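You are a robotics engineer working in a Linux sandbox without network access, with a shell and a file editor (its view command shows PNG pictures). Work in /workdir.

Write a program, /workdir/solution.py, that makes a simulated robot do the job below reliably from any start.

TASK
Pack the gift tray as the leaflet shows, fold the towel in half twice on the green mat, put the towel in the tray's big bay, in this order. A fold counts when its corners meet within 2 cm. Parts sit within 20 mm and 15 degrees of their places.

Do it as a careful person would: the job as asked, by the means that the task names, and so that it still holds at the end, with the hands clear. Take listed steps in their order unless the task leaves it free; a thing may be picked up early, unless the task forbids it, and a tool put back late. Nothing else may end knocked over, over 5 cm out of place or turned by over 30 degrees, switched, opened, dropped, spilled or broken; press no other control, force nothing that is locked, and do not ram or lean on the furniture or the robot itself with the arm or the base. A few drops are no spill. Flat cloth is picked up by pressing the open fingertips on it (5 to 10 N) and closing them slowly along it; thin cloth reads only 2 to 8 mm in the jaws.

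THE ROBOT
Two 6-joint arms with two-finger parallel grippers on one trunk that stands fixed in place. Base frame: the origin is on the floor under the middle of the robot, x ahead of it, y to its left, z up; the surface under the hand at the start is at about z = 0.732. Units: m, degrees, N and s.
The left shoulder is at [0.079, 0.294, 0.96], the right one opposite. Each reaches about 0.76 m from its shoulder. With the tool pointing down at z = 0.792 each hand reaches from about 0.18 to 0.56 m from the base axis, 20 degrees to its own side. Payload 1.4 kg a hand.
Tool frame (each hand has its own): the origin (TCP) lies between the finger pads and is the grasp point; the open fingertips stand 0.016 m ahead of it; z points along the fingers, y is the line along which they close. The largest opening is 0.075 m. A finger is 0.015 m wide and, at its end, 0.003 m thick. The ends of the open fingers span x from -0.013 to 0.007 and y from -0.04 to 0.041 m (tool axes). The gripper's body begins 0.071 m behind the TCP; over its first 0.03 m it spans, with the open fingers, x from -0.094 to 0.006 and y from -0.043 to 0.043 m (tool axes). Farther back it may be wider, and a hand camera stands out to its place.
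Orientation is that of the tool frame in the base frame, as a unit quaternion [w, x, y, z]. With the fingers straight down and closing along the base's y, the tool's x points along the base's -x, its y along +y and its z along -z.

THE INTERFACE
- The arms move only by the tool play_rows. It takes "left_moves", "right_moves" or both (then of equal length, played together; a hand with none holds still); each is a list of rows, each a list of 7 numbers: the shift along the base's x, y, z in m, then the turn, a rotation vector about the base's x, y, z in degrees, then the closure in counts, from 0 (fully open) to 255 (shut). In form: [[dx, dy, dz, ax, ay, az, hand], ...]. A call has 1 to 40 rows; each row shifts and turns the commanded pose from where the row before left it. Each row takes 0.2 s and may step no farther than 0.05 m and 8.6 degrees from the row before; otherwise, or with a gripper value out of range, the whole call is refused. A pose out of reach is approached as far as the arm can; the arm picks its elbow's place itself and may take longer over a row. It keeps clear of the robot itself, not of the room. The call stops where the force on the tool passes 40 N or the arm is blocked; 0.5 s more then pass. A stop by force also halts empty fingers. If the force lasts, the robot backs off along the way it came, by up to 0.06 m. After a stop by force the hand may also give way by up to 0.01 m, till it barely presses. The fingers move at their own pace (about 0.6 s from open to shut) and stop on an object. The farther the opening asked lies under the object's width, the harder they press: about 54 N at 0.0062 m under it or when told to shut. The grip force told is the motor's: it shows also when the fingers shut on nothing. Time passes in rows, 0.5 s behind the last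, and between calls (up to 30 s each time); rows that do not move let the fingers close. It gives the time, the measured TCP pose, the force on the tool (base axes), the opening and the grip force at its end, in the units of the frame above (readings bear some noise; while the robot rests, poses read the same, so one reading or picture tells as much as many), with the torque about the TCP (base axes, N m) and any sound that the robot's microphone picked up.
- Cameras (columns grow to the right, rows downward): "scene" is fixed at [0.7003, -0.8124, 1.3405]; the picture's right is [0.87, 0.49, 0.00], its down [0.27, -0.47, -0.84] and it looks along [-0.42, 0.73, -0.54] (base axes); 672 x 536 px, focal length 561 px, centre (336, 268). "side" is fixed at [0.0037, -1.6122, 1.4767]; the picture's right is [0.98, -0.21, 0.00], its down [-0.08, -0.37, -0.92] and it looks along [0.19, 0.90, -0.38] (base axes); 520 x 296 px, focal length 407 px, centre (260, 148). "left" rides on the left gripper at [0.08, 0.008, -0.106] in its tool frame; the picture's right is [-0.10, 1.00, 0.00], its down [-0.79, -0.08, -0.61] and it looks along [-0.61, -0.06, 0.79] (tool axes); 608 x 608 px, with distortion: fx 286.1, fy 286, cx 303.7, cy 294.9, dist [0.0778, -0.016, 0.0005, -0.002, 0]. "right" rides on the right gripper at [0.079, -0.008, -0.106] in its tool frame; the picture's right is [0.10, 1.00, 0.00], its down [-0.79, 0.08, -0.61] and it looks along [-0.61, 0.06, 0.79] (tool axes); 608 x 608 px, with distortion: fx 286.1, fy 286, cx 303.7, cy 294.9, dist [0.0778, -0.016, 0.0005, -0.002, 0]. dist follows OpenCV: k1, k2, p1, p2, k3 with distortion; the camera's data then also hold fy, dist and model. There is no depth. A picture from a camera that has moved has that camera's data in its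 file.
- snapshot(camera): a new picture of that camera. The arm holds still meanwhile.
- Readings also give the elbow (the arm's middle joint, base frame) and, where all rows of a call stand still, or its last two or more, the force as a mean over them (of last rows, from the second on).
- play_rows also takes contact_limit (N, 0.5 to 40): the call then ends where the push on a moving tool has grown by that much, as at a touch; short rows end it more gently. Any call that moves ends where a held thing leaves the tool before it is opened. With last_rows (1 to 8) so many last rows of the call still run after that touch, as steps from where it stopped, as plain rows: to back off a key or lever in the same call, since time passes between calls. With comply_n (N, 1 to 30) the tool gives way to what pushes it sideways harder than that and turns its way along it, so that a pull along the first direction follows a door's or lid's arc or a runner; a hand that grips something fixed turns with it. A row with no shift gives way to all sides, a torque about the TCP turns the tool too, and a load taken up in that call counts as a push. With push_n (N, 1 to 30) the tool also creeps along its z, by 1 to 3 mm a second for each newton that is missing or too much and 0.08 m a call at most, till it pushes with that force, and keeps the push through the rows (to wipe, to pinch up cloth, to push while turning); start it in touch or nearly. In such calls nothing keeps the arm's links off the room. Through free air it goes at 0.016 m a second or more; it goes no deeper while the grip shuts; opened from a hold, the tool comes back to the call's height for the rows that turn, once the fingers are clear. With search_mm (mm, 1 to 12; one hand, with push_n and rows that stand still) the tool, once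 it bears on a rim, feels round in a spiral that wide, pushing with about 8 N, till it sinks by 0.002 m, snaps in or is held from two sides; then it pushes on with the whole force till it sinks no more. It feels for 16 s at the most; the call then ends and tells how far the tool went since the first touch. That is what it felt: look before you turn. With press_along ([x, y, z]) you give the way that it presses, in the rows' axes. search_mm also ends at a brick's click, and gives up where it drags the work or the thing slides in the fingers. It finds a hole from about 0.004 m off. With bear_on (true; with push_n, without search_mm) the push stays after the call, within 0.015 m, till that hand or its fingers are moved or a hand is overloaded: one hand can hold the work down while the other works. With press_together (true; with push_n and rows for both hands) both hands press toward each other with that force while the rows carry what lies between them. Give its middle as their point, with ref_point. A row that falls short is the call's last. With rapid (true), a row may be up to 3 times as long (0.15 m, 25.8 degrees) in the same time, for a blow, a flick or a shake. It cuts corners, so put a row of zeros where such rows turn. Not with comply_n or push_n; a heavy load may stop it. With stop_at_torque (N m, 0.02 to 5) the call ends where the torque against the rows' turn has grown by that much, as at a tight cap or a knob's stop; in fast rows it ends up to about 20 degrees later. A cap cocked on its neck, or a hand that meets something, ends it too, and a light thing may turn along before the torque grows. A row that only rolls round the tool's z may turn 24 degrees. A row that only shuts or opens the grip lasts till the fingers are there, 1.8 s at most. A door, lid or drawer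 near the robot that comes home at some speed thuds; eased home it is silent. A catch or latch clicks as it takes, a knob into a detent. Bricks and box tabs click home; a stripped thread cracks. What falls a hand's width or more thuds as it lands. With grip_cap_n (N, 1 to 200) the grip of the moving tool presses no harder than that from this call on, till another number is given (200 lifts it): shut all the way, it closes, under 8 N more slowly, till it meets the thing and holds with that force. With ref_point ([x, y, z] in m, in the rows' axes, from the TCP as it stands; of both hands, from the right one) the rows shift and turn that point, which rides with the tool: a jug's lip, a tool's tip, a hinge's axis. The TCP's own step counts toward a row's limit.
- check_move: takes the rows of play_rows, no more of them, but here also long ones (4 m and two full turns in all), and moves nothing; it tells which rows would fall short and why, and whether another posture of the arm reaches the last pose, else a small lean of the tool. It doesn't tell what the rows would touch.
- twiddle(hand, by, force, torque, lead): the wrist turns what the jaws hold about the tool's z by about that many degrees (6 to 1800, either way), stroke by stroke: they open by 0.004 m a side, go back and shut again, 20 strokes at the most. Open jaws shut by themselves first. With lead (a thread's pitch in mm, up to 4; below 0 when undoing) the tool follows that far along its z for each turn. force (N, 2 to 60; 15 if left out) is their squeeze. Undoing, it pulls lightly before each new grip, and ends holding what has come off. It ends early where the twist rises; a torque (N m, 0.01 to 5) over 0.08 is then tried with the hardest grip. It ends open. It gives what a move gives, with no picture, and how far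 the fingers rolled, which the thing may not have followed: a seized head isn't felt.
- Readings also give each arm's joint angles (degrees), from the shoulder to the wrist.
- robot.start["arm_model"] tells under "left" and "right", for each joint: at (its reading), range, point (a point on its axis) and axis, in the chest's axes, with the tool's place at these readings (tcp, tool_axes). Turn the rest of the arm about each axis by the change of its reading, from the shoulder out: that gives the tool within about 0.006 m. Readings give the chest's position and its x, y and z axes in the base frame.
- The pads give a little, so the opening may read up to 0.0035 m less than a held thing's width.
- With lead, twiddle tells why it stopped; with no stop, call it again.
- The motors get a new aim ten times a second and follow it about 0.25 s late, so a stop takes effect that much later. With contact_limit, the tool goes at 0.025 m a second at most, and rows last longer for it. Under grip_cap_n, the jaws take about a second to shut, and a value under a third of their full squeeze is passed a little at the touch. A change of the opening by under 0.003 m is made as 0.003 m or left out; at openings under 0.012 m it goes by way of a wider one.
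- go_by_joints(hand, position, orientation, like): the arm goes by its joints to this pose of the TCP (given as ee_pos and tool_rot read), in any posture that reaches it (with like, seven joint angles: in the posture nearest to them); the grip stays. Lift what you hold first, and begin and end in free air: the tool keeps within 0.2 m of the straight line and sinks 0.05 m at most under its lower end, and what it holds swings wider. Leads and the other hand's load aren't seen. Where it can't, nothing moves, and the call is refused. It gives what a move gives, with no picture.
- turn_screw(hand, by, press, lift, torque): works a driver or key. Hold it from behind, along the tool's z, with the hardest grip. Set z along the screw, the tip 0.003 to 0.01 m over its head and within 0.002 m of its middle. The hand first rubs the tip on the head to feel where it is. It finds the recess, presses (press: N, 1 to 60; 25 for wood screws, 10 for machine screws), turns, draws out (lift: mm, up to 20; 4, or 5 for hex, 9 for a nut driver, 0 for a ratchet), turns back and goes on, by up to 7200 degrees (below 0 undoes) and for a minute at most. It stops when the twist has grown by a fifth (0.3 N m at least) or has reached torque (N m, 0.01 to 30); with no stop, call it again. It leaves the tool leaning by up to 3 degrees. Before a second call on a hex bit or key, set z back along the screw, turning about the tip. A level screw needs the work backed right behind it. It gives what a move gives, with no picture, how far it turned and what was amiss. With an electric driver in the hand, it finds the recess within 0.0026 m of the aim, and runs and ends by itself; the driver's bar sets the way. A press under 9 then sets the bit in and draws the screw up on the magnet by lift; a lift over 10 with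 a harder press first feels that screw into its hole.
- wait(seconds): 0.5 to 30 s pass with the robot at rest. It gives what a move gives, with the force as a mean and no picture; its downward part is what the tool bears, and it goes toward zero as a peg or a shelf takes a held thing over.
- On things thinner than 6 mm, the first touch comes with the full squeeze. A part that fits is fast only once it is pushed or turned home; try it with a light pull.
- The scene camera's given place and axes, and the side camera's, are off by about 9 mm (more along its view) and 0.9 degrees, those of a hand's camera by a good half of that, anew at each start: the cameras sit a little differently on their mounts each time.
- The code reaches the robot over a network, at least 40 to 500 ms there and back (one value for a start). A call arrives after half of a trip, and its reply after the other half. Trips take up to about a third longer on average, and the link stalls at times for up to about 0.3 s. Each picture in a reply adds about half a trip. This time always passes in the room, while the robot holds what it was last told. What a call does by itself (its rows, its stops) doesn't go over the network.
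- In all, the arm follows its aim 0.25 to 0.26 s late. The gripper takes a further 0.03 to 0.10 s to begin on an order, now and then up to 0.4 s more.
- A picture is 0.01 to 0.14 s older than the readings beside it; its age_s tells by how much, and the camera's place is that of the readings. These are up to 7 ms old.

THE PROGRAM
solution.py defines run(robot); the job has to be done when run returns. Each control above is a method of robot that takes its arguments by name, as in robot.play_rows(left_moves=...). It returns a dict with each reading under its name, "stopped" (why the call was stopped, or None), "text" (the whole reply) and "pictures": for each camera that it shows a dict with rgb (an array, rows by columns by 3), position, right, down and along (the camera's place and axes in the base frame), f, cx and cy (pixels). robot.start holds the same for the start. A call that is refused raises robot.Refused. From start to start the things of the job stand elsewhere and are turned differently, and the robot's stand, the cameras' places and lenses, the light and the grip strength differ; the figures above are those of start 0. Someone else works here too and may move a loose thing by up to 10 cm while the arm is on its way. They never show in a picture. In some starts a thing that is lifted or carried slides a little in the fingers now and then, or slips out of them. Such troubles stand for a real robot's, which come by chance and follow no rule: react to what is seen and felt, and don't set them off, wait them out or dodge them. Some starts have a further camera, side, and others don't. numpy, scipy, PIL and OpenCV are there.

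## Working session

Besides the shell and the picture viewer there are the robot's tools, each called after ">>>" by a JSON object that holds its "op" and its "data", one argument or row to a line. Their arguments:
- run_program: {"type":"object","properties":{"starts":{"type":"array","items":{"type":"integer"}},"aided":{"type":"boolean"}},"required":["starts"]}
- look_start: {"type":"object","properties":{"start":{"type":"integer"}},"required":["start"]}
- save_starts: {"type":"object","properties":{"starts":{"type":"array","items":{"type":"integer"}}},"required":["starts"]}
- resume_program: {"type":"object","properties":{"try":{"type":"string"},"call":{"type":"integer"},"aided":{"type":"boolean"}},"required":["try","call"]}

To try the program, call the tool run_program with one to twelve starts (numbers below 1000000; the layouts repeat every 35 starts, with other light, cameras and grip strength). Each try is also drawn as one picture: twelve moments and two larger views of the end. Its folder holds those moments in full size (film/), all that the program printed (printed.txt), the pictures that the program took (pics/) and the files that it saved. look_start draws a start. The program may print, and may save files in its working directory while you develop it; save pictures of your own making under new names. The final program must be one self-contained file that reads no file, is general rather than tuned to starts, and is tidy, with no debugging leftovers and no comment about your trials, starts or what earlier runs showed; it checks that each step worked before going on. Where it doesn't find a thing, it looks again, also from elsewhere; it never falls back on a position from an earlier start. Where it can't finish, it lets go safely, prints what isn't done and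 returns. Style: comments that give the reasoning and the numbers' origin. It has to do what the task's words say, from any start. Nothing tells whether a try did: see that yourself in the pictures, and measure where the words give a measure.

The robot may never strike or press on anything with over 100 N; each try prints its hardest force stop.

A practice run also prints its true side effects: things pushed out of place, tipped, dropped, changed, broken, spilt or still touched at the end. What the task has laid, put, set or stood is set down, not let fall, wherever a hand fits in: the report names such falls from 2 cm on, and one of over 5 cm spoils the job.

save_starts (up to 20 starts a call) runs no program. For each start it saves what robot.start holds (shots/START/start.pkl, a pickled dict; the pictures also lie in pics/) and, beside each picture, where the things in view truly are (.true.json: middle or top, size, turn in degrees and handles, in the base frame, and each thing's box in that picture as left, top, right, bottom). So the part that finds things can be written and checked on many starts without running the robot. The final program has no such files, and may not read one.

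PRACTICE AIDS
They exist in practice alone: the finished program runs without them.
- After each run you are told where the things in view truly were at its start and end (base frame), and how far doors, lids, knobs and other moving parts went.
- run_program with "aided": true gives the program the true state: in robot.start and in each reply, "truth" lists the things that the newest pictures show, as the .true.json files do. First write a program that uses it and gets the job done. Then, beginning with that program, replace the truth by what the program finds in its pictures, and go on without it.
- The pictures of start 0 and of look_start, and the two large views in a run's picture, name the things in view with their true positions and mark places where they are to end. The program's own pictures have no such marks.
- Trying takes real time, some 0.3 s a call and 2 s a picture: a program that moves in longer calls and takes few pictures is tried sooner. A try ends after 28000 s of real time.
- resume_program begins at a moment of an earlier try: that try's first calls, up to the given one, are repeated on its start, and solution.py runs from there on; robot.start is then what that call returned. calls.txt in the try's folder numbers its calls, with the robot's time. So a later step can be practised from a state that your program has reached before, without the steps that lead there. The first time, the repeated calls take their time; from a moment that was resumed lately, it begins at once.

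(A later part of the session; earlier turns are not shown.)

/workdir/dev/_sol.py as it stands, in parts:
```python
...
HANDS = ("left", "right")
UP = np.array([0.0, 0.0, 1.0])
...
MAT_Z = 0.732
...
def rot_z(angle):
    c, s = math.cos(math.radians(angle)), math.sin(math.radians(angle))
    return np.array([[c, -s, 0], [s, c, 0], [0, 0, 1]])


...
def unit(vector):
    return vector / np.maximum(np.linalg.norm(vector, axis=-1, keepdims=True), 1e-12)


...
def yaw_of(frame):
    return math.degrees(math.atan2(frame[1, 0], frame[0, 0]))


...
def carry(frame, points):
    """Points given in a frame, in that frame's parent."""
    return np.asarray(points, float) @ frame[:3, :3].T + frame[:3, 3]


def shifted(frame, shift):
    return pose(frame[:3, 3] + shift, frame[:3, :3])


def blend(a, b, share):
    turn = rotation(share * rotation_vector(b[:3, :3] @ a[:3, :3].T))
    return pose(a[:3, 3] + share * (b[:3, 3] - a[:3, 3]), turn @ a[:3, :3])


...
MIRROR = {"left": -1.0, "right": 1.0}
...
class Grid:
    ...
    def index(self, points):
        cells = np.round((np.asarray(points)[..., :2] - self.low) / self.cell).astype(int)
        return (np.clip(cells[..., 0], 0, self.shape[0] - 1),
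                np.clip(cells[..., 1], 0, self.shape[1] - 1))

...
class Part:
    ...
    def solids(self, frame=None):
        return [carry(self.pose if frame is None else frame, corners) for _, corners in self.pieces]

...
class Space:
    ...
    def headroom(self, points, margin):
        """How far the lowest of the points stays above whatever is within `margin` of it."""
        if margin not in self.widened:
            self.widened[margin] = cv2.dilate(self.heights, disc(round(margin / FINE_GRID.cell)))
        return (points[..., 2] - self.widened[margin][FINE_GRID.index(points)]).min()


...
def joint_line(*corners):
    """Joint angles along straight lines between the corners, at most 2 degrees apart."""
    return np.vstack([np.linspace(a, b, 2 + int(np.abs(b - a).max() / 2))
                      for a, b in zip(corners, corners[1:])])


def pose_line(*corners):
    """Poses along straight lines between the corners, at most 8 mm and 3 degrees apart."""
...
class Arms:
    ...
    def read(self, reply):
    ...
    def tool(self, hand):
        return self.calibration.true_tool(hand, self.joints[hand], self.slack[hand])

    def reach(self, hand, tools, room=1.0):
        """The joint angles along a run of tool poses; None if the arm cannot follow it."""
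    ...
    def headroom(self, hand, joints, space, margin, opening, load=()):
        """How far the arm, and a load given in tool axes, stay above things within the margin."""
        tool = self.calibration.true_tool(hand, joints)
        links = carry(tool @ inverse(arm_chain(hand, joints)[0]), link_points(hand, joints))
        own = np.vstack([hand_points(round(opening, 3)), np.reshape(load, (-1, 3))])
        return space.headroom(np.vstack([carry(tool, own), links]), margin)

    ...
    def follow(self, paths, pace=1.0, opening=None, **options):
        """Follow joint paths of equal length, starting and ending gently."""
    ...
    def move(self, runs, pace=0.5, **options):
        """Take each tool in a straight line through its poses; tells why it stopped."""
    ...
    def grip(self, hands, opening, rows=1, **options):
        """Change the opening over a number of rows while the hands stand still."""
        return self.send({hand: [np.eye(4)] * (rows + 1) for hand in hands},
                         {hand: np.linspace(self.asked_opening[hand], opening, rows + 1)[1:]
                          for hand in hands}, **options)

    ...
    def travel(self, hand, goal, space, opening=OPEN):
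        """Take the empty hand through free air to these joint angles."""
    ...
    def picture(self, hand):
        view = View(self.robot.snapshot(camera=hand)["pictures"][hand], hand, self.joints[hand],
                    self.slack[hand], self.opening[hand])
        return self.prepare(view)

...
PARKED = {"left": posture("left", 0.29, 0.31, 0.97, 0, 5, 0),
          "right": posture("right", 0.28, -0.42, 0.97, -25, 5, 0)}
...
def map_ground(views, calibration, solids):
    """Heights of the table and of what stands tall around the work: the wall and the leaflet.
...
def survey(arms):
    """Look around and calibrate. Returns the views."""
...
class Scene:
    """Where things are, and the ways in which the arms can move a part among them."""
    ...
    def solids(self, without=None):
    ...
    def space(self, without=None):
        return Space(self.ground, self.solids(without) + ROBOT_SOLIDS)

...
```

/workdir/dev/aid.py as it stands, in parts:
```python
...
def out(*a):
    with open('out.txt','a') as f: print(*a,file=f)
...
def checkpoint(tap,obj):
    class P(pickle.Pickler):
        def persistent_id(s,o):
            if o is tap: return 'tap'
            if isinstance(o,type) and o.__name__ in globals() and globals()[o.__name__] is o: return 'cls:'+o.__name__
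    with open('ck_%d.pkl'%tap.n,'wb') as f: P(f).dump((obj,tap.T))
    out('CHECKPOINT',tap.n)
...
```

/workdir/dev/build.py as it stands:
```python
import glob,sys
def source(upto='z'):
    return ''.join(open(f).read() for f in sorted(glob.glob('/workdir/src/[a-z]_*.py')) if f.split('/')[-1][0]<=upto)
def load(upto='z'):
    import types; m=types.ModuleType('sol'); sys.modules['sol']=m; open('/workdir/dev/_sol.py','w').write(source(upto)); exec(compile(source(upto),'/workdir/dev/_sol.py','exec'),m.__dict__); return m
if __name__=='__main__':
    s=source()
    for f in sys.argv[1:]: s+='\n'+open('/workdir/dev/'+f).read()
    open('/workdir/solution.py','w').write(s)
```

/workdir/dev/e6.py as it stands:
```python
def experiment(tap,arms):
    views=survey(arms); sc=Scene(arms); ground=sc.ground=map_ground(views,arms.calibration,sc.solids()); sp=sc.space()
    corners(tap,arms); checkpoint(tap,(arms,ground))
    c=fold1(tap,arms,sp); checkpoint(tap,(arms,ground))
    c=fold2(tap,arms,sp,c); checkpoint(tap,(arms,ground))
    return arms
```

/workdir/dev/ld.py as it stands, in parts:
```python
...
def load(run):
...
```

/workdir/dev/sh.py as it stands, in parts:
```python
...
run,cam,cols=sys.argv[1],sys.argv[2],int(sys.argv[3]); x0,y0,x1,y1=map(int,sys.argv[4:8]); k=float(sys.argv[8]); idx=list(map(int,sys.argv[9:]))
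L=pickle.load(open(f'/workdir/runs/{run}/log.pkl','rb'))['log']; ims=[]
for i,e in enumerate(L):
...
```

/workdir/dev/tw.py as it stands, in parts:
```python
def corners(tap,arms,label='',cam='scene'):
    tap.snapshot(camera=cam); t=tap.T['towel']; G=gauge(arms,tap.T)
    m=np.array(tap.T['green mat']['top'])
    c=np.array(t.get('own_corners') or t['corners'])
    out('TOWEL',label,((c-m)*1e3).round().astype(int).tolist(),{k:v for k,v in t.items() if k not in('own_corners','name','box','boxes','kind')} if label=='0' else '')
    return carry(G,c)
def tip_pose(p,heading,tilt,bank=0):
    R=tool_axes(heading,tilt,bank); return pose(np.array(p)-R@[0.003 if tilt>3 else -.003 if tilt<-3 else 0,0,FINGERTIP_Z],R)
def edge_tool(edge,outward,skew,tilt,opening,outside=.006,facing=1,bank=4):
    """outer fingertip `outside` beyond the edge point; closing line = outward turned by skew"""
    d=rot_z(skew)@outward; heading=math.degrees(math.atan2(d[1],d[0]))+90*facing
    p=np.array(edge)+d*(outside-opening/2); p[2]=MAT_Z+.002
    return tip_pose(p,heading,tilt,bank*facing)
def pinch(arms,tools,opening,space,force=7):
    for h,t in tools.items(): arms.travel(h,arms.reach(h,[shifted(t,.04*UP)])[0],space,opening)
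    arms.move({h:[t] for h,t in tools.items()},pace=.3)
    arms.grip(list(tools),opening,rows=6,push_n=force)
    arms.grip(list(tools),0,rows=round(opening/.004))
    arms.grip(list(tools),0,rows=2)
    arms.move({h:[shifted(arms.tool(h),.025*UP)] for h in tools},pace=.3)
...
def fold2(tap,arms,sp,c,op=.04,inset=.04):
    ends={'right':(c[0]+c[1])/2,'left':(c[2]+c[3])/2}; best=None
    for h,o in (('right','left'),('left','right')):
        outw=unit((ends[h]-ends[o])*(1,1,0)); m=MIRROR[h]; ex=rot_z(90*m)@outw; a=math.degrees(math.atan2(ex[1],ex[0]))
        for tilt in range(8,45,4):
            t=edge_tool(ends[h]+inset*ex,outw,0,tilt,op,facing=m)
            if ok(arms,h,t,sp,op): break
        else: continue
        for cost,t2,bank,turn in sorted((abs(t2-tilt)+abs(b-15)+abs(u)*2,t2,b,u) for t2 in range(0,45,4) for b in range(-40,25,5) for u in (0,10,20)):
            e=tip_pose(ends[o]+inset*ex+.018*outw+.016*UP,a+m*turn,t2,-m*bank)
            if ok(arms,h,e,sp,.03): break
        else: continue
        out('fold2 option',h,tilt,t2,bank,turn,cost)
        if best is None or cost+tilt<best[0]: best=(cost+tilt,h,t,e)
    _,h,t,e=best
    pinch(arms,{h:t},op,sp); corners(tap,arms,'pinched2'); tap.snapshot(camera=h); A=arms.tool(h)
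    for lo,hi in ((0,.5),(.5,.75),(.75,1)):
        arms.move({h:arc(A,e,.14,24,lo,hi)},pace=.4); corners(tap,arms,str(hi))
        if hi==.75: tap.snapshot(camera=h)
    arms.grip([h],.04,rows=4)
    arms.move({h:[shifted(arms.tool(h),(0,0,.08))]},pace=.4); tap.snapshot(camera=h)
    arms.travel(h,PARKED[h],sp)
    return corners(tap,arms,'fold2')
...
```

View /workdir/pics/m.png

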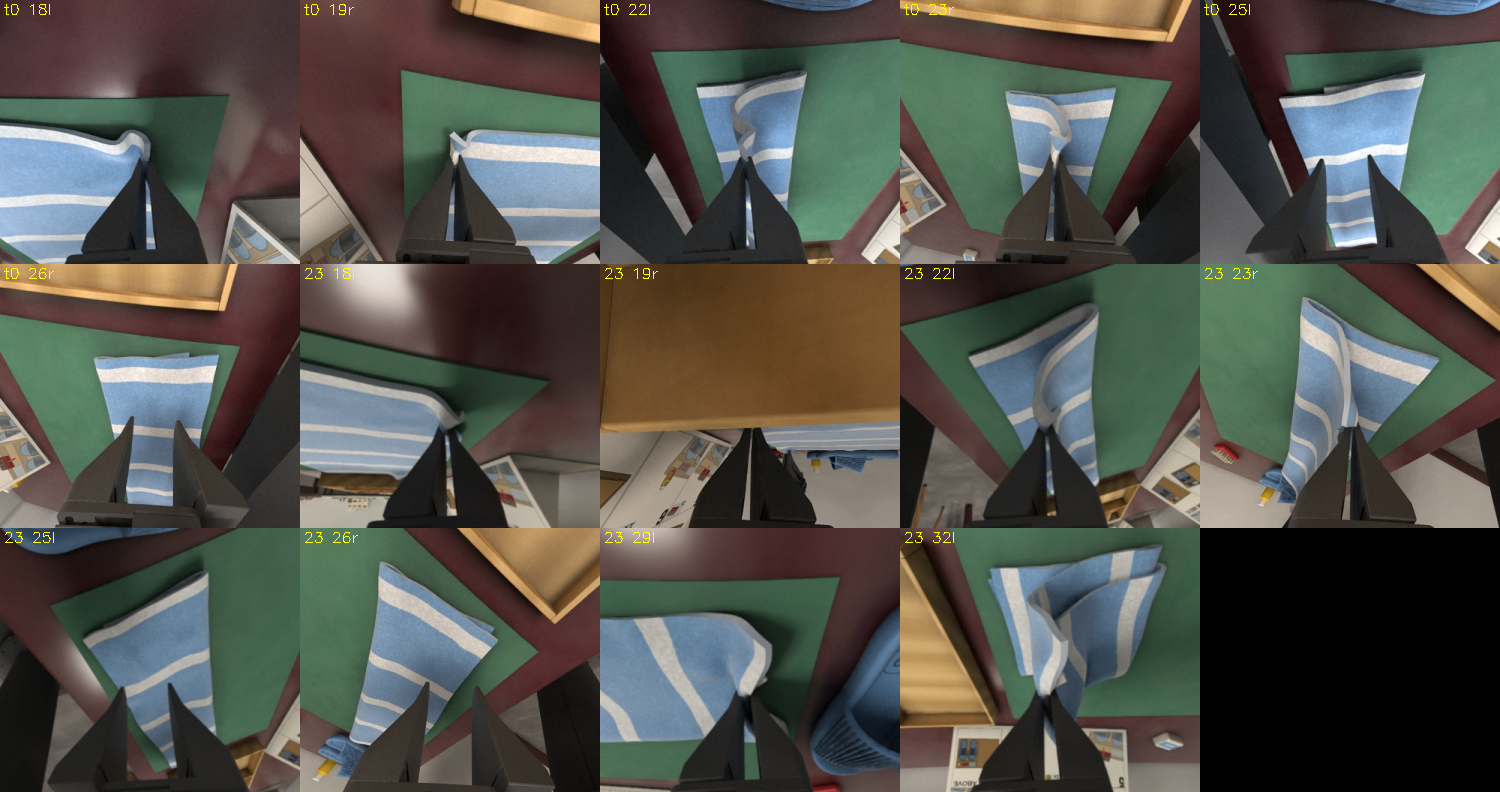

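```bash
cd /workdir; python3 - <<'EOF'
s=open('dev/tw.py').read()
a=s.index('def pinch')
s=s[:a]+'''def pinch(arms,tools,opening,space,force=7,away=None):
    for h,t in tools.items(): arms.travel(h,arms.reach(h,[shifted(t,.04*UP)])[0],space,opening)
    for h in tools: arms.picture(h)
    arms.move({h:[shifted(t,.003*UP)] for h,t in tools.items()},pace=.3)
    arms.move({h:[t] for h,t in tools.items()},pace=.3)
    for h in tools: out('  miss',h,((arms.tool(h)-tools[h])[:3,3]*1e3).round(1))
    arms.grip(list(tools),opening,rows=5,push_n=force)
    arms.grip(list(tools),0,rows=round(opening/.004))
    arms.grip(list(tools),0,rows=2)
    arms.move({h:[shifted(arms.tool(h),.02*UP)] for h in tools},pace=.3)
    out('  widths',[arms.opening[h] for h in tools])
def ok(arms,h,t,sp,op,room=4,up=.04):
    q=arms.reach(h,[t,shifted(t,up*UP)],room)
    return q is not None and arms.headroom(h,arms.reach(h,[shifted(t,.008*UP)],0)[0],sp,.004,op)>0
def hop(a,b,height,n=24,lo=0,hi=1):
    L=np.linalg.norm((b-a)[:2,3])
    return [shifted(blend(a,b,s),min(height,s*L*1.2,(1-s)*L*.9)*UP) for s in np.linspace(0,1,n+1)[1:] if lo<s<=hi+1e-9]
def fold1(tap,arms,sp,op=.024,inset=.03):
    c=corners(tap,arms,'flat'); # near-right, far-right, far-left, near-left
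    ex=unit((c[1]-c[0])*(1,1,0)); ey=rot_z(90)@ex; T={}; S={}
    for h,far in (('right',c[1]),('left',c[2])):
        m=MIRROR[h]
        for cost,skew,tilt in sorted((s+t*1.2,s,t) for s in range(0,50,5) for t in range(8,37,4)):
            t=edge_tool(far+m*inset*ey,ex,-m*skew,tilt,op,outside=.007,facing=m)
            if ok(arms,h,t,sp,op): break
        T[h]=t; S[h]=skew; out(h,'skew',skew,'tilt',tilt)
    pinch(arms,T,op,sp)
    c=corners(tap,arms,'pinched'); arms.picture('left'); arms.picture('right')
    A={h:arms.tool(h) for h in HANDS}; B={}; a=math.degrees(math.atan2(ex[1],ex[0]))
    for h,near in (('right',c[0]),('left',c[3])):
        m=MIRROR[h]
        for cost,turn,bank,tilt in sorted((abs(u-S[h])+abs(b-15)+abs(t-8),u,b,t) for u in range(-10,50,5) for b in range(-10,25,5) for t in (0,8,16,24)):
            t=tip_pose(near+.022*ex+m*inset*ey+.010*UP,a+m*(90+turn),tilt,-m*bank)
            if ok(arms,h,t,sp,.03): break
        B[h]=t; out(h,'turn',turn,'bank',bank,'tilt',tilt)
    for lo,hi in ((0,.5),(.5,.75),(.75,1)):
        arms.move({h:hop(A[h],B[h],.055,24,lo,hi) for h in HANDS},pace=.4); corners(tap,arms,str(hi))
        if hi>=.75: arms.picture('left'); arms.picture('right')
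    arms.grip(HANDS,.045,rows=4)
    arms.move({h:[shifted(arms.tool(h),(0,0,.08))] for h in HANDS},pace=.4)
    arms.picture('left'); arms.picture('right')
    for h in HANDS: arms.travel(h,PARKED[h],sp)
    return corners(tap,arms,'fold1')
def fold2(tap,arms,sp,c,op=.032,inset=.04):
    ends={'right':(c[0]+c[1])/2,'left':(c[2]+c[3])/2}; best=None
    for h,o in (('right','left'),('left','right')):
        outw=unit((ends[h]-ends[o])*(1,1,0)); m=MIRROR[h]; ex=rot_z(90*m)@outw; a=math.degrees(math.atan2(ex[1],ex[0]))
        for tilt in sorted(range(-24,45,4),key=lambda t:abs(t-7)):
            t=edge_tool(ends[h]+inset*ex,outw,0,tilt,op,outside=.010,facing=m)
            if ok(arms,h,t,sp,op): break
        else: continue
        for cost,t2,bank,turn in sorted((abs(t2-tilt)+abs(b-15)+abs(u)*2,t2,b,u) for t2 in range(-24,45,4) for b in range(-40,25,5) for u in (0,10,20)):
            e=tip_pose(ends[o]+inset*ex+.028*outw+.016*UP,a+m*turn,t2,-m*bank)
            if ok(arms,h,e,sp,.03,up=.06): break
        else: continue
        out('fold2 option',h,tilt,t2,bank,turn,cost)
        if best is None or cost+tilt<best[0]: best=(cost+tilt,h,t,e,outw)
    _,h,t,e,outw=best; k=(2,3) if h=='right' else (0,1)
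    pinch(arms,{h:t},op,sp); c2=corners(tap,arms,'pinched2'); arms.picture(h); A=arms.tool(h); e=shifted(e,(c2-c)[list(k)].mean(0)*(1,1,0))
    for lo,hi in ((0,.5),(.5,.75),(.75,1)):
        arms.move({h:hop(A,e,.08,24,lo,hi)},pace=.4); corners(tap,arms,str(hi))
        if hi>=.75: arms.picture(h)
    arms.grip([h],.055,rows=4)
    arms.move({h:[shifted(arms.tool(h),(0,0,.06))]},pace=.4); arms.picture(h)
    arms.travel(h,PARKED[h],sp)
    return corners(tap,arms,'fold2'),outw
'''
open('dev/tw.py','w').write(s)
EOF
cat > dev/tlog.sh <<'EOF'
for r in $(ls /workdir/runs|grep ^$1); do echo "== $r"; sed -n '36,$p' /workdir/runs/$r/out.txt | grep -v snap | awk '/^#/{ if ($0 ~ /stopped/) print; next} {print}' | grep -vE "${2:-XXXX}" | sed 's/, /,/g' | cut -c1-200; done
EOF
python3 dev/build.py aid.py tw.py e6.py
```

```text
(no output)
```

>>> {"op": "run_program", "data": {
  "starts": [0,21,12,18],
  "aided": true
}}

```text
start 0: the program ran to its end; ended at 135 s after 89 calls; force stops 0; side effects: none; picture: runs/013_start0/film.png
truly, at the start (base frame, m): blue left-foot slide middle [0.274, 0.331, 0.761], turned 97.0 degrees; blue right-foot slide middle [0.293, 0.206, 0.761], turned -92.0 degrees; soap bar middle [0.548, 0.342, 0.743], turned 80.0 degrees; nail brush middle [0.415, 0.308, 0.743], turned -90.0 degrees; bubble bath middle [0.653, 0.123, 0.766], turned -3.0 degrees; towel middle [0.345, -0.064, 0.735], its own corners [[0.22, -0.267, 0.735], [0.482, -0.251, 0.736], [0.464, 0.131, 0.735], [0.202, 0.115, 0.735]], 100% lying open; green mat top [0.345, -0.065, 0.732], turned -90.0 degrees; tray's big bay top [0.345, -0.4, 0.735], turned -90.0 degrees; leaflet middle [0.66, -0.153, 0.863], turned -82.0 degrees; gift tray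 middle [0.345, -0.49, 0.748], turned -90.0 degrees
truly, at the end (base frame, m): blue left-foot slide middle [0.274, 0.331, 0.761], turned 97.0 degrees; blue right-foot slide middle [0.293, 0.206, 0.761], turned -92.0 degrees; soap bar middle [0.548, 0.342, 0.743], turned 80.0 degrees; nail brush middle [0.415, 0.308, 0.743], turned -90.0 degrees; towel middle [0.27, -0.003, 0.743], its own corners [[0.133, -0.059, 0.733], [0.229, 0.102, 0.751], [0.219, 0.11, 0.743], [0.206, 0.113, 0.735]], 39% lying open; green mat top [0.345, -0.065, 0.732], turned -90.0 degrees; tray's big bay top [0.345, -0.4, 0.735], turned -90.0 degrees; gift tray middle [0.345, -0.49, 0.748], turned -90.0 degrees; small grey right-foot slide middle [0.405, -0.767, 0.761], turned 93.0 degrees

start 21: the program ran to its end; ended at 126 s after 89 calls; force stops 0; side effects: none; picture: runs/013_start21/film.png
truly, at the start (base frame, m): blue left-foot slide middle [0.415, 0.349, 0.761], turned 88.0 degrees; blue right-foot slide middle [0.435, 0.25, 0.761], turned -92.0 degrees; soap bar middle [0.756, 0.206, 0.743], turned -59.0 degrees; nail brush middle [0.648, 0.307, 0.743], turned 73.0 degrees; bubble bath middle [0.357, 0.434, 0.766], turned 175.0 degrees; towel middle [0.495, -0.014, 0.735], its own corners [[0.37, -0.217, 0.735], [0.632, -0.201, 0.736], [0.614, 0.181, 0.735], [0.352, 0.165, 0.735]], 100% lying open; green mat top [0.495, -0.015, 0.732], turned -90.0 degrees; tray's big bay top [0.495, -0.35, 0.735], turned -90.0 degrees; gift tray middle [0.495, -0.44, 0.748], turned -90.0 degrees
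truly, at the end (base frame, m): blue left-foot slide middle [0.415, 0.349, 0.761], turned 88.0 degrees; blue right-foot slide middle [0.435, 0.25, 0.761], turned -92.0 degrees; soap bar middle [0.756, 0.206, 0.743], turned -59.0 degrees; nail brush middle [0.648, 0.307, 0.743], turned 73.0 degrees; bubble bath middle [0.357, 0.434, 0.766], turned 175.0 degrees; towel middle [0.429, 0.043, 0.743], its own corners [[0.295, 0.005, 0.733], [0.391, 0.152, 0.75], [0.38, 0.149, 0.746], [0.367, 0.156, 0.735]], 37% lying open; green mat top [0.495, -0.015, 0.732], turned -90.0 degrees; tray's big bay top [0.495, -0.35, 0.735], turned -90.0 degrees; gift tray middle [0.495, -0.44, 0.748], turned -90.0 degrees

start 12: the program ran to its end; ended at 122 s after 89 calls; force stops 0; side effects: none; picture: runs/013_start12/film.png
truly, at the start (base frame, m): blue left-foot slide middle [0.348, 0.516, 0.761], turned 93.0 degrees; blue right-foot slide middle [0.324, 0.412, 0.761], turned -93.0 degrees; soap bar middle [0.616, 0.398, 0.743], turned 55.0 degrees; nail brush middle [0.633, 0.548, 0.743], turned -110.0 degrees; bubble bath middle [0.354, 0.597, 0.766], turned 131.0 degrees; towel middle [0.395, 0.136, 0.735], its own corners [[0.27, -0.067, 0.735], [0.532, -0.051, 0.736], [0.514, 0.331, 0.735], [0.252, 0.315, 0.735]], 100% lying open; green mat top [0.395, 0.135, 0.732], turned -90.0 degrees; tray's big bay top [0.395, -0.2, 0.735], turned -90.0 degrees; gift tray middle [0.395, -0.29, 0.748], turned -90.0 degrees
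truly, at the end (base frame, m): blue left-foot slide middle [0.348, 0.516, 0.761], turned 93.0 degrees; blue right-foot slide middle [0.324, 0.412, 0.761], turned -93.0 degrees; soap bar middle [0.616, 0.398, 0.743], turned 55.0 degrees; nail brush middle [0.633, 0.548, 0.743], turned -110.0 degrees; bubble bath middle [0.354, 0.597, 0.766], turned 131.0 degrees; towel middle [0.338, 0.045, 0.745], its own corners [[0.269, -0.054, 0.735], [0.287, -0.055, 0.741], [0.291, -0.05, 0.747], [0.271, -0.039, 0.751]], 27% lying open; green mat top [0.395, 0.135, 0.732], turned -90.0 degrees; tray's big bay top [0.395, -0.2, 0.735], turned -90.0 degrees; gift tray middle [0.395, -0.29, 0.748], turned -90.0 degrees; small grey right-foot slide middle [0.455, -0.567, 0.761], turned 93.0 degrees; yellow tie head middle [0.339, -0.701, 0.737], turned -101.0 degrees; small yellow left-foot slide middle [0.452, -0.756, 0.762], turned 90.0 degrees

start 18: the program ran to its end; ended at 162 s after 89 calls; force stops 0; side effects: none; picture: runs/013_start18/film.png
truly, at the start (base frame, m): blue left-foot slide middle [0.394, 0.346, 0.761], turned 86.0 degrees; blue right-foot slide middle [0.356, 0.216, 0.761], turned -96.0 degrees; soap bar middle [0.546, 0.339, 0.743], turned -1.0 degrees; nail brush middle [0.614, 0.243, 0.743], turned -143.0 degrees; bubble bath middle [0.521, 0.237, 0.766], turned -169.0 degrees; towel middle [0.445, -0.064, 0.735], its own corners [[0.32, -0.267, 0.735], [0.582, -0.251, 0.736], [0.564, 0.131, 0.735], [0.302, 0.115, 0.735]], 100% lying open; green mat top [0.445, -0.065, 0.732], turned -90.0 degrees; tray's big bay top [0.445, -0.4, 0.735], turned -90.0 degrees
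truly, at the end (base frame, m): blue left-foot slide middle [0.394, 0.346, 0.761], turned 86.0 degrees; blue right-foot slide middle [0.356, 0.216, 0.761], turned -96.0 degrees; soap bar middle [0.546, 0.339, 0.743], turned -1.0 degrees; nail brush middle [0.614, 0.243, 0.743], turned -143.0 degrees; bubble bath middle [0.521, 0.237, 0.766], turned -169.0 degrees; towel middle [0.374, 0.0, 0.743], its own corners [[0.241, -0.033, 0.733], [0.333, 0.103, 0.749], [0.327, 0.109, 0.741], [0.31, 0.115, 0.735]], 37% lying open; green mat top [0.445, -0.065, 0.732], turned -90.0 degrees; tray's big bay top [0.445, -0.4, 0.735], turned -90.0 degrees; gift tray middle [0.445, -0.49, 0.748], turned -90.0 degrees
```

```bash
cd /workdir; bash dev/tlog.sh 013 'TOWEL (0.5|0.75| |flat)|CHECK'
```

```text
== 013_start0
right skew 0 tilt 8
left skew 0 tilt 8
  miss right [ 0.2 -0.1  0.4]
  miss left [ 1.3  0.5 -0.2]
  widths [0.0025,0.0028]
TOWEL pinched [[-118,-202,3],[130,-181,19],[116,191,5],[-139,180,3]] 
right turn 0 bank 15 tilt 8
left turn 0 bank 5 tilt 8
TOWEL 1 [[-119,-202,3],[-99,-195,25],[-123,178,16],[-139,180,3]] 
TOWEL fold1 [[-118,-202,3],[-100,-198,9],[-125,179,13],[-139,180,3]] 
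fold2 option right -4 -4 10 0 5
fold2 option left -4 0 -20 0 39
  miss right [1.4 0.2 1.2]
  widths [0.0025]
TOWEL pinched2 [[-119,-204,3],[-102,-190,32],[-125,175,12],[-139,178,3]] 
TOWEL 1 [[-211,6,1],[-120,153,43],[-126,175,12],[-139,178,3]] 
TOWEL fold2 [[-212,6,1],[-116,167,19],[-126,175,11],[-139,178,3]] 
== 013_start12
right skew 0 tilt 24
left skew 0 tilt 8
  miss right [0.4 1.1 1.2]
  miss left [2.2 0.6 1.1]
  widths [0.0027,0.0023]
TOWEL pinched [[-118,-203,3],[133,-175,16],[117,191,6],[-138,180,3]] 
right turn 0 bank 15 tilt 8
left turn 0 bank 15 tilt 8
TOWEL 1 [[-118,-202,3],[-100,-194,33],[-113,177,16],[-138,180,3]] 
TOWEL fold1 [[-118,-202,3],[-101,-202,10],[-120,173,12],[-138,180,3]] 
fold2 option right 8 12 -30 0 49
fold2 option left 8 8 15 0 0
  miss left [ 0.1 -0.4  1.6]
  widths [0.0043]
TOWEL pinched2 [[-126,-189,3],[-108,-190,10],[-109,169,37],[-125,188,23]] 
TOWEL 1 [[-126,-189,3],[-108,-190,9],[-97,-166,44],[-116,-166,41]] 
TOWEL fold2 [[-126,-189,3],[-108,-190,9],[-104,-185,15],[-124,-174,19]] 
== 013_start18
right skew 15 tilt 24
left skew 0 tilt 28
  miss right [ 0.7 -0.3  0.5]
  miss left [ 1.3 -1.   0.4]
  widths [0.0022,0.0022]
TOWEL pinched [[-118,-202,3],[131,-171,21],[125,184,4],[-135,180,3]] 
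right turn 15 bank 15 tilt 8
left turn 0 bank 15 tilt 8
TOWEL 1 [[-119,-202,3],[-97,-185,33],[-114,176,22],[-135,180,3]] 
TOWEL fold1 [[-119,-202,3],[-102,-200,11],[-119,176,9],[-135,180,3]] 
fold2 option right 8 8 5 0 10
fold2 option left 8 8 -30 0 45
  miss right [ 1.4 -1.1  2.6]
  widths [0.0025]
TOWEL pinched2 [[-119,-202,3],[-102,-191,28],[-118,175,9],[-135,180,3]] 
TOWEL 1 [[-204,32,1],[-114,152,39],[-118,174,9],[-135,180,3]] 
TOWEL fold2 [[-204,32,1],[-112,168,17],[-118,174,9],[-135,180,3]] 
== 013_start21
right skew 35 tilt 36
left skew 15 tilt 36
  miss right [ 0.6 -0.4  0.5]
  miss left [0.8 0.9 1.5]
  widths [0.0031,0.0024]
TOWEL pinched [[-107,-202,3],[135,-168,5],[120,172,17],[-124,180,3]] 
right turn 35 bank 15 tilt 8
left turn 15 bank 15 tilt 8
TOWEL 1 [[-107,-202,3],[-69,-172,25],[-94,163,36],[-124,180,3]] 
TOWEL fold1 [[-107,-202,3],[-92,-199,18],[-110,176,15],[-124,180,3]] 
fold2 option right 8 8 -20 0 35
fold2 option left 8 8 -30 0 45
  miss right [3.2 0.1 2.6]
  widths [0.0024]
TOWEL pinched2 [[-106,-210,3],[-83,-199,36],[-114,166,15],[-128,172,3]] 
TOWEL 1 [[-200,19,1],[-108,131,53],[-115,164,14],[-128,171,3]] 
TOWEL fold2 [[-200,20,1],[-104,167,18],[-115,164,14],[-128,171,3]] 
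```

```bash
cd /workdir; cat > dev/sh2.py <<'EOF'
import sys,pickle,cv2,numpy as np
# usage: sh2.py cols x0 y0 x1 y1 scale run:idx,idx ...
cols=int(sys.argv[1]); x0,y0,x1,y1=map(int,sys.argv[2:6]); k=float(sys.argv[6]); ims=[]
for a in sys.argv[7:]:
    run,idx=a.split(':'); L=pickle.load(open(f'/workdir/runs/{run}/log.pkl','rb'))['log']
    for i in map(int,idx.split(',')):
        e=L[i]; im=np.zeros((y1-y0,x1-x0,3),np.uint8); c=e['pic']['rgb'][y0:y1,x0:x1]; im[:c.shape[0],:c.shape[1]]=c
        im=cv2.resize(im,None,fx=k,fy=k,interpolation=cv2.INTER_CUBIC if k>1 else cv2.INTER_AREA); cv2.putText(im,run[9:]+' '+str(i)+e['cam'][0],(3,14),0,.5,(255,255,0),1); ims.append(im)
ims+=[np.zeros_like(ims[0])]*(-len(ims)%cols)
cv2.imwrite('/workdir/pics/m.png',np.vstack([np.hstack(ims[i:i+cols]) for i in range(0,len(ims),cols)])[:,:,::-1])
EOF
grep snap runs/013_start12/out.txt | awk '{printf "%s%s ",$5,substr($3,1,1)}'; python3 dev/sh2.py 5 104 0 504 360 .75 013_start12:17,20,24,27,29,32,34,37,39,40 013_start21:17,20,27,29,30
```

```text
0l 1l 2l 3l 4l 5l 6l 7l 8r 9r 10r 11r 12r 13r 14r 15s 16s 17r 18l 19s 20l 21r 22s 23s 24l 25r 26s 27l 28r 29l 30r 31s 32l 33s 34l 35s 36s 37l 38s 39l 40l 41s 
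```

View /workdir/pics/m.png

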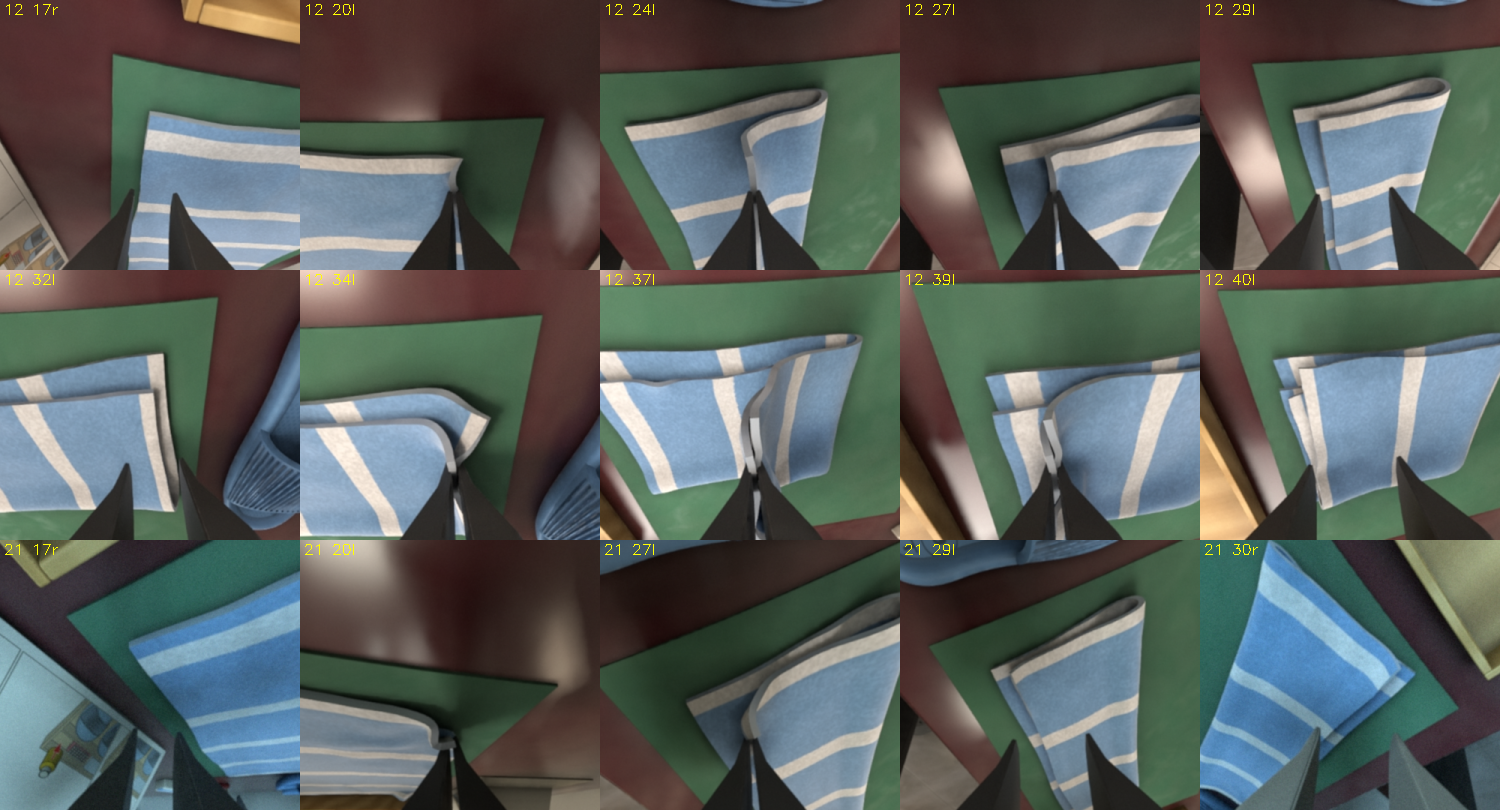

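```bash
cd /workdir; python3 - <<'EOF'
s=open('dev/tw.py').read()
s=s.replace("op,outside=.007,facing=m)","op,outside=.007,facing=m,bank=7)").replace("near+.022*ex","near+.007*ex")
s=s.replace("op,outside=.010,facing=m)","op,outside=.010,facing=m,bank=17)").replace("+.028*outw","+.018*outw")
s=s.replace("p[2]=MAT_Z+.002","p[2]=MAT_Z+.001+opening/2*math.sin(math.radians(bank))")
s=s.replace("for h in tools: arms.picture(h)\n    arms.move({h:[shifted(t,.003*UP)] for h,t in tools.items()},pace=.3)","for h in tools: arms.picture(h)\n    arms.move({h:[shifted(t,.008*UP)] for h,t in tools.items()},pace=.3)")
s+='''
def stow(tap,arms,sp,c,outw,V):
    h='right'; P0=c.mean(0); ex=rot_z(90)@outw; ex=ex*np.sign(ex[0]); sp2=sp
    edge,d,op,L=[(P0+.095*outw+.137*ex,ex,.06,.135),(P0+.195*outw+.068*ex,outw,.065,.195),(P0+.055*ex,-outw,.05,.195)][V]
    facing=1 if V==0 or d[1]<0 else -1
    for cost,skew,tilt in sorted((abs(s)*1.5+abs(t-7),s,t) for s in (0,-10,-20,10,20) for t in range(-24,45,4)):
        t=edge_tool(edge,d,skew,tilt,op,outside=.012,facing=facing,bank=20)
        if ok(arms,h,t,sp,op): break
    out('stow V',V,'skew',skew,'tilt',tilt)
    pinch(arms,{h:t},op,sp); corners(tap,arms,'pinched3'); arms.picture(h); A=arms.tool(h)
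    hd=math.degrees(math.atan2(d[1],d[0]))+90*facing+skew
    bay=carry(arms.calibration.tray,(0,.09,0)); d2=rot_z(yaw_of(arms.calibration.tray))@[(0,-1,0),(-1,0,0),(-1,0,0)][V]
    hd2=math.degrees(math.atan2(d2[1],d2[0]))+90*facing+skew
    def best(p,hd):
        for cost,ti,b in sorted((abs(t-10)+abs(b),t,b) for t in range(-20,50,5) for b in range(-45,46,5)):
            t=tip_pose(p,hd,ti,b)
            if arms.reach(h,[t],4) is not None: return t
    hem=op-.012; free=L-hem*.7; z=MAT_Z+free+.055
    U=best(np.r_[(edge-d*L*.65)[:2],z],hd); W=best(np.r_[(bay-d2*L*.3)[:2],z],hd2)
    D=best(np.r_[(bay-d2*L*.3)[:2],MAT_Z+free+.005],hd2); E=best(np.r_[(bay+d2*(L/2-hem*.4))[:2],MAT_Z+.025],hd2)
    arms.move({h:pose_line(A,U)[1:]},pace=.4); corners(tap,arms,'up'); arms.picture(h)
    arms.follow({h:joint_line(arms.joints[h],arms.reach(h,[W])[0])},pace=.4); corners(tap,arms,'over')
    arms.move({h:[D]},pace=.3); corners(tap,arms,'touch')
    arms.move({h:[E]},pace=.3); corners(tap,arms,'down'); arms.picture(h)
    arms.grip([h],.065,rows=4); arms.move({h:[shifted(arms.tool(h),(0,0,.08))]},pace=.4); arms.picture(h)
    arms.travel(h,PARKED[h],sp); arms.picture(h)
    return corners(tap,arms,'stowed')
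'''
open('dev/tw.py','w').write(s)
EOF
cat > dev/e6.py <<'EOF'
def experiment(tap,arms):
    views=survey(arms); sc=Scene(arms); ground=sc.ground=map_ground(views,arms.calibration,sc.solids()); sp=sc.space()
    corners(tap,arms); checkpoint(tap,(arms,ground))
    c=fold1(tap,arms,sp); checkpoint(tap,(arms,ground))
    c,outw=fold2(tap,arms,sp,c); checkpoint(tap,(arms,ground))
    m=tap.T['green mat']['top']; V={(345,-65):0,(495,-15):0,(395,135):1,(445,-65):1,(345,135):2,(395,-15):2}[round(m[0]*1e3),round(m[1]*1e3)]
    stow(tap,arms,sp,c,outw,V)
    return arms
EOF
python3 dev/build.py aid.py tw.py e6.py
```

```text
(no output)
```

>>> {"op": "run_program", "data": {
  "starts": [0,21,12,18,3,6],
  "aided": true
}}

```text
start 0: the program ran to its end; ended at 166 s after 115 calls; force stops 0; side effects: none; picture: runs/014_start0/film.png
truly, at the start (base frame, m): blue left-foot slide middle [0.274, 0.331, 0.761], turned 97.0 degrees; blue right-foot slide middle [0.293, 0.206, 0.761], turned -92.0 degrees; soap bar middle [0.548, 0.342, 0.743], turned 80.0 degrees; nail brush middle [0.415, 0.308, 0.743], turned -90.0 degrees; bubble bath middle [0.653, 0.123, 0.766], turned -3.0 degrees; towel middle [0.345, -0.064, 0.735], its own corners [[0.22, -0.267, 0.735], [0.482, -0.251, 0.736], [0.464, 0.131, 0.735], [0.202, 0.115, 0.735]], 100% lying open; green mat top [0.345, -0.065, 0.732], turned -90.0 degrees; tray's big bay top [0.345, -0.4, 0.735], turned -90.0 degrees; leaflet middle [0.66, -0.153, 0.863], turned -82.0 degrees; gift tray middle [0.345, -0.49, 0.748], turned -90.0 degrees
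truly, at the end (base frame, m): blue left-foot slide middle [0.274, 0.331, 0.761], turned 97.0 degrees; blue right-foot slide middle [0.293, 0.206, 0.761], turned -92.0 degrees; soap bar middle [0.548, 0.342, 0.743], turned 80.0 degrees; nail brush middle [0.415, 0.308, 0.743], turned -90.0 degrees; towel middle [0.357, -0.401, 0.752], its own corners [[0.365, -0.312, 0.783], [0.458, -0.353, 0.738], [0.407, -0.357, 0.743], [0.406, -0.355, 0.738]], 27% lying open; green mat top [0.345, -0.065, 0.732], turned -90.0 degrees; tray's big bay top [0.345, -0.4, 0.735], turned -90.0 degrees; gift tray middle [0.345, -0.49, 0.748], turned -90.0 degrees; small grey right-foot slide middle [0.405, -0.767, 0.761], turned 93.0 degrees

start 21: the program ran to its end; ended at 193 s after 115 calls; force stops 0; side effects: none; picture: runs/014_start21/film.png
truly, at the start (base frame, m): blue left-foot slide middle [0.415, 0.349, 0.761], turned 88.0 degrees; blue right-foot slide middle [0.435, 0.25, 0.761], turned -92.0 degrees; soap bar middle [0.756, 0.206, 0.743], turned -59.0 degrees; nail brush middle [0.648, 0.307, 0.743], turned 73.0 degrees; bubble bath middle [0.357, 0.434, 0.766], turned 175.0 degrees; towel middle [0.495, -0.014, 0.735], its own corners [[0.37, -0.217, 0.735], [0.632, -0.201, 0.736], [0.614, 0.181, 0.735], [0.352, 0.165, 0.735]], 100% lying open; green mat top [0.495, -0.015, 0.732], turned -90.0 degrees; tray's big bay top [0.495, -0.35, 0.735], turned -90.0 degrees; gift tray middle [0.495, -0.44, 0.748], turned -90.0 degrees
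truly, at the end (base frame, m): blue left-foot slide middle [0.415, 0.349, 0.761], turned 88.0 degrees; blue right-foot slide middle [0.435, 0.25, 0.761], turned -92.0 degrees; soap bar middle [0.756, 0.206, 0.743], turned -59.0 degrees; nail brush middle [0.648, 0.307, 0.743], turned 73.0 degrees; bubble bath middle [0.357, 0.434, 0.766], turned 175.0 degrees; towel middle [0.488, -0.356, 0.75], its own corners [[0.446, -0.252, 0.789], [0.566, -0.276, 0.751], [0.553, -0.27, 0.744], [0.554, -0.268, 0.738]], 31% lying open; green mat top [0.495, -0.015, 0.732], turned -90.0 degrees; tray's big bay top [0.495, -0.35, 0.735], turned -90.0 degrees; gift tray middle [0.495, -0.44, 0.748], turned -90.0 degrees

start 12: the program ran to its end; ended at 173 s after 115 calls; force stops 0; side effects: none; picture: runs/014_start12/film.png
truly, at the start (base frame, m): blue left-foot slide middle [0.348, 0.516, 0.761], turned 93.0 degrees; blue right-foot slide middle [0.324, 0.412, 0.761], turned -93.0 degrees; soap bar middle [0.616, 0.398, 0.743], turned 55.0 degrees; nail brush middle [0.633, 0.548, 0.743], turned -110.0 degrees; bubble bath middle [0.354, 0.597, 0.766], turned 131.0 degrees; towel middle [0.395, 0.136, 0.735], its own corners [[0.27, -0.067, 0.735], [0.532, -0.051, 0.736], [0.514, 0.331, 0.735], [0.252, 0.315, 0.735]], 100% lying open; green mat top [0.395, 0.135, 0.732], turned -90.0 degrees; tray's big bay top [0.395, -0.2, 0.735], turned -90.0 degrees; gift tray middle [0.395, -0.29, 0.748], turned -90.0 degrees
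truly, at the end (base frame, m): blue left-foot slide middle [0.348, 0.516, 0.761], turned 93.0 degrees; blue right-foot slide middle [0.324, 0.412, 0.761], turned -93.0 degrees; soap bar middle [0.616, 0.398, 0.743], turned 55.0 degrees; nail brush middle [0.633, 0.548, 0.743], turned -110.0 degrees; bubble bath middle [0.354, 0.597, 0.766], turned 131.0 degrees; towel middle [0.405, -0.216, 0.754], its own corners [[0.349, -0.148, 0.739], [0.484, -0.218, 0.751], [0.468, -0.159, 0.74], [0.413, -0.139, 0.738]], 26% lying open; green mat top [0.395, 0.135, 0.732], turned -90.0 degrees; tray's big bay top [0.395, -0.2, 0.735], turned -90.0 degrees; gift tray middle [0.395, -0.29, 0.748], turned -90.0 degrees; small grey right-foot slide middle [0.455, -0.567, 0.761], turned 93.0 degrees; yellow tie head middle [0.339, -0.701, 0.737], turned -101.0 degrees; small yellow left-foot slide middle [0.452, -0.756, 0.762], turned 90.0 degrees

start 18: the program ran to its end; ended at 232 s after 115 calls; force stops 0; side effects: none; picture: runs/014_start18/film.png
truly, at the start (base frame, m): blue left-foot slide middle [0.394, 0.346, 0.761], turned 86.0 degrees; blue right-foot slide middle [0.356, 0.216, 0.761], turned -96.0 degrees; soap bar middle [0.546, 0.339, 0.743], turned -1.0 degrees; nail brush middle [0.614, 0.243, 0.743], turned -143.0 degrees; bubble bath middle [0.521, 0.237, 0.766], turned -169.0 degrees; towel middle [0.445, -0.064, 0.735], its own corners [[0.32, -0.267, 0.735], [0.582, -0.251, 0.736], [0.564, 0.131, 0.735], [0.302, 0.115, 0.735]], 100% lying open; green mat top [0.445, -0.065, 0.732], turned -90.0 degrees; tray's big bay top [0.445, -0.4, 0.735], turned -90.0 degrees
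truly, at the end (base frame, m): blue left-foot slide middle [0.394, 0.346, 0.761], turned 86.0 degrees; blue right-foot slide middle [0.356, 0.216, 0.761], turned -96.0 degrees; soap bar middle [0.546, 0.339, 0.743], turned -1.0 degrees; nail brush middle [0.614, 0.243, 0.743], turned -143.0 degrees; bubble bath middle [0.521, 0.237, 0.766], turned -169.0 degrees; towel middle [0.452, -0.421, 0.754], its own corners [[0.457, -0.327, 0.738], [0.545, -0.402, 0.754], [0.534, -0.359, 0.74], [0.394, -0.37, 0.737]], 29% lying open; green mat top [0.445, -0.065, 0.732], turned -90.0 degrees; tray's big bay top [0.445, -0.4, 0.735], turned -90.0 degrees; gift tray middle [0.445, -0.49, 0.748], turned -90.0 degrees

start 3: the program ran to its end; ended at 141 s after 89 calls; force stops 0; side effects: none; picture: runs/014_start3/film.png
truly, at the start (base frame, m): blue left-foot slide middle [0.287, 0.516, 0.761], turned 84.0 degrees; blue right-foot slide middle [0.262, 0.394, 0.761], turned -97.0 degrees; soap bar middle [0.451, 0.461, 0.743], turned -72.0 degrees; nail brush middle [0.482, 0.544, 0.743], turned 82.0 degrees; bubble bath middle [0.586, 0.332, 0.766], turned 44.0 degrees; towel middle [0.345, 0.136, 0.735], its own corners [[0.22, -0.067, 0.735], [0.482, -0.051, 0.736], [0.464, 0.331, 0.735], [0.202, 0.315, 0.735]], 100% lying open; green mat top [0.345, 0.135, 0.732], turned -90.0 degrees; tray's big bay top [0.345, -0.2, 0.735], turned -90.0 degrees; gift tray middle [0.345, -0.29, 0.748], turned -90.0 degrees; leaflet middle [0.669, 0.038, 0.863], turned -99.0 degrees
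truly, at the end (base frame, m): blue left-foot slide middle [0.287, 0.516, 0.761], turned 84.0 degrees; blue right-foot slide middle [0.262, 0.394, 0.761], turned -97.0 degrees; soap bar middle [0.451, 0.461, 0.743], turned -72.0 degrees; nail brush middle [0.482, 0.544, 0.743], turned 82.0 degrees; bubble bath middle [0.586, 0.332, 0.766], turned 44.0 degrees; towel middle [0.267, 0.197, 0.743], its own corners [[0.133, 0.162, 0.733], [0.279, 0.297, 0.75], [0.206, 0.301, 0.743], [0.208, 0.306, 0.735]], 36% lying open; green mat top [0.345, 0.135, 0.732], turned -90.0 degrees; tray's big bay top [0.345, -0.2, 0.735], turned -90.0 degrees; gift tray middle [0.345, -0.29, 0.748], turned -90.0 degrees; small grey right-foot slide middle [0.405, -0.567, 0.761], turned 93.0 degrees; yellow tie head middle [0.289, -0.701, 0.737], turned -101.0 degrees; small yellow left-foot slide middle [0.402, -0.756, 0.762], turned 90.0 degrees
Traceback (most recent call last):
  File "solution.py", line 1310, in run
    try: arms=experiment(tap,arms) or arms
              ~~~~~~~~~~^^^^^^^^^^
  File "solution.py", line 1438, in experiment
    stow(tap,arms,sp,c,outw,V)
    ~~~~^^^^^^^^^^^^^^^^^^^^^^
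  File "solution.py", line 1413, in stow
    pinch(arms,{h:t},op,sp); corners(tap,arms,'pinched3'); arms.picture(h); A=arms.tool(h)
    ~~~~~^^^^^^^^^^^^^^^^^^
  File "solution.py", line 1339, in pinch
    for h,t in tools.items(): arms.travel(h,arms.reach(h,[shifted(t,.04*UP)])[0],space,opening)
                                            ~~~~~~~~~~~~~~~~~~~~~~~~~~~~~~~~~^^^
TypeError: 'NoneType' object is not subscriptable

start 6: the program ran to its end; ended at 137 s after 89 calls; force stops 0; side effects: none; picture: runs/014_start6/film.png
truly, at the start (base frame, m): blue left-foot slide middle [0.432, 0.399, 0.761], turned 94.0 degrees; blue right-foot slide middle [0.309, 0.284, 0.761], turned -97.0 degrees; soap bar middle [0.583, 0.154, 0.744], turned 169.0 degrees; nail brush middle [0.677, 0.275, 0.743], turned 91.0 degrees; bubble bath middle [0.585, 0.3, 0.766], turned 97.0 degrees; towel middle [0.395, -0.014, 0.735], its own corners [[0.27, -0.217, 0.735], [0.532, -0.201, 0.736], [0.514, 0.181, 0.735], [0.252, 0.165, 0.735]], 100% lying open; green mat top [0.395, -0.015, 0.732], turned -90.0 degrees; tray's big bay top [0.395, -0.35, 0.735], turned -90.0 degrees; gift tray middle [0.395, -0.44, 0.748], turned -90.0 degrees; leaflet middle [0.696, -0.231, 0.863], turned -96.0 degrees
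truly, at the end (base frame, m): blue left-foot slide middle [0.432, 0.399, 0.761], turned 94.0 degrees; blue right-foot slide middle [0.309, 0.284, 0.761], turned -97.0 degrees; soap bar middle [0.583, 0.154, 0.744], turned 169.0 degrees; nail brush middle [0.677, 0.275, 0.743], turned 91.0 degrees; bubble bath middle [0.585, 0.3, 0.766], turned 97.0 degrees; towel middle [0.326, 0.064, 0.745], its own corners [[0.263, 0.146, 0.754], [0.265, 0.162, 0.749], [0.259, 0.153, 0.742], [0.257, 0.155, 0.735]], 26% lying open; green mat top [0.395, -0.015, 0.732], turned -90.0 degrees; tray's big bay top [0.395, -0.35, 0.735], turned -90.0 degrees; gift tray middle [0.395, -0.44, 0.748], turned -90.0 degrees; small grey right-foot slide middle [0.455, -0.717, 0.761], turned 93.0 degrees
Traceback (most recent call last):
  File "solution.py", line 1310, in run
    try: arms=experiment(tap,arms) or arms
              ~~~~~~~~~~^^^^^^^^^^
  File "solution.py", line 1438, in experiment
    stow(tap,arms,sp,c,outw,V)
    ~~~~^^^^^^^^^^^^^^^^^^^^^^
  File "solution.py", line 1413, in stow
    pinch(arms,{h:t},op,sp); corners(tap,arms,'pinched3'); arms.picture(h); A=arms.tool(h)
    ~~~~~^^^^^^^^^^^^^^^^^^
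  File "solution.py", line 1339, in pinch
    for h,t in tools.items(): arms.travel(h,arms.reach(h,[shifted(t,.04*UP)])[0],space,opening)
                              ~~~~~~~~~~~^^^^^^^^^^^^^^^^^^^^^^^^^^^^^^^^^^^^^^^^^^^^^^^^^^^^^^
  File "solution.py", line 965, in travel
    raise Trouble(f"the {hand} arm finds no free way")
<run_path>.Trouble: the right arm finds no free way
```

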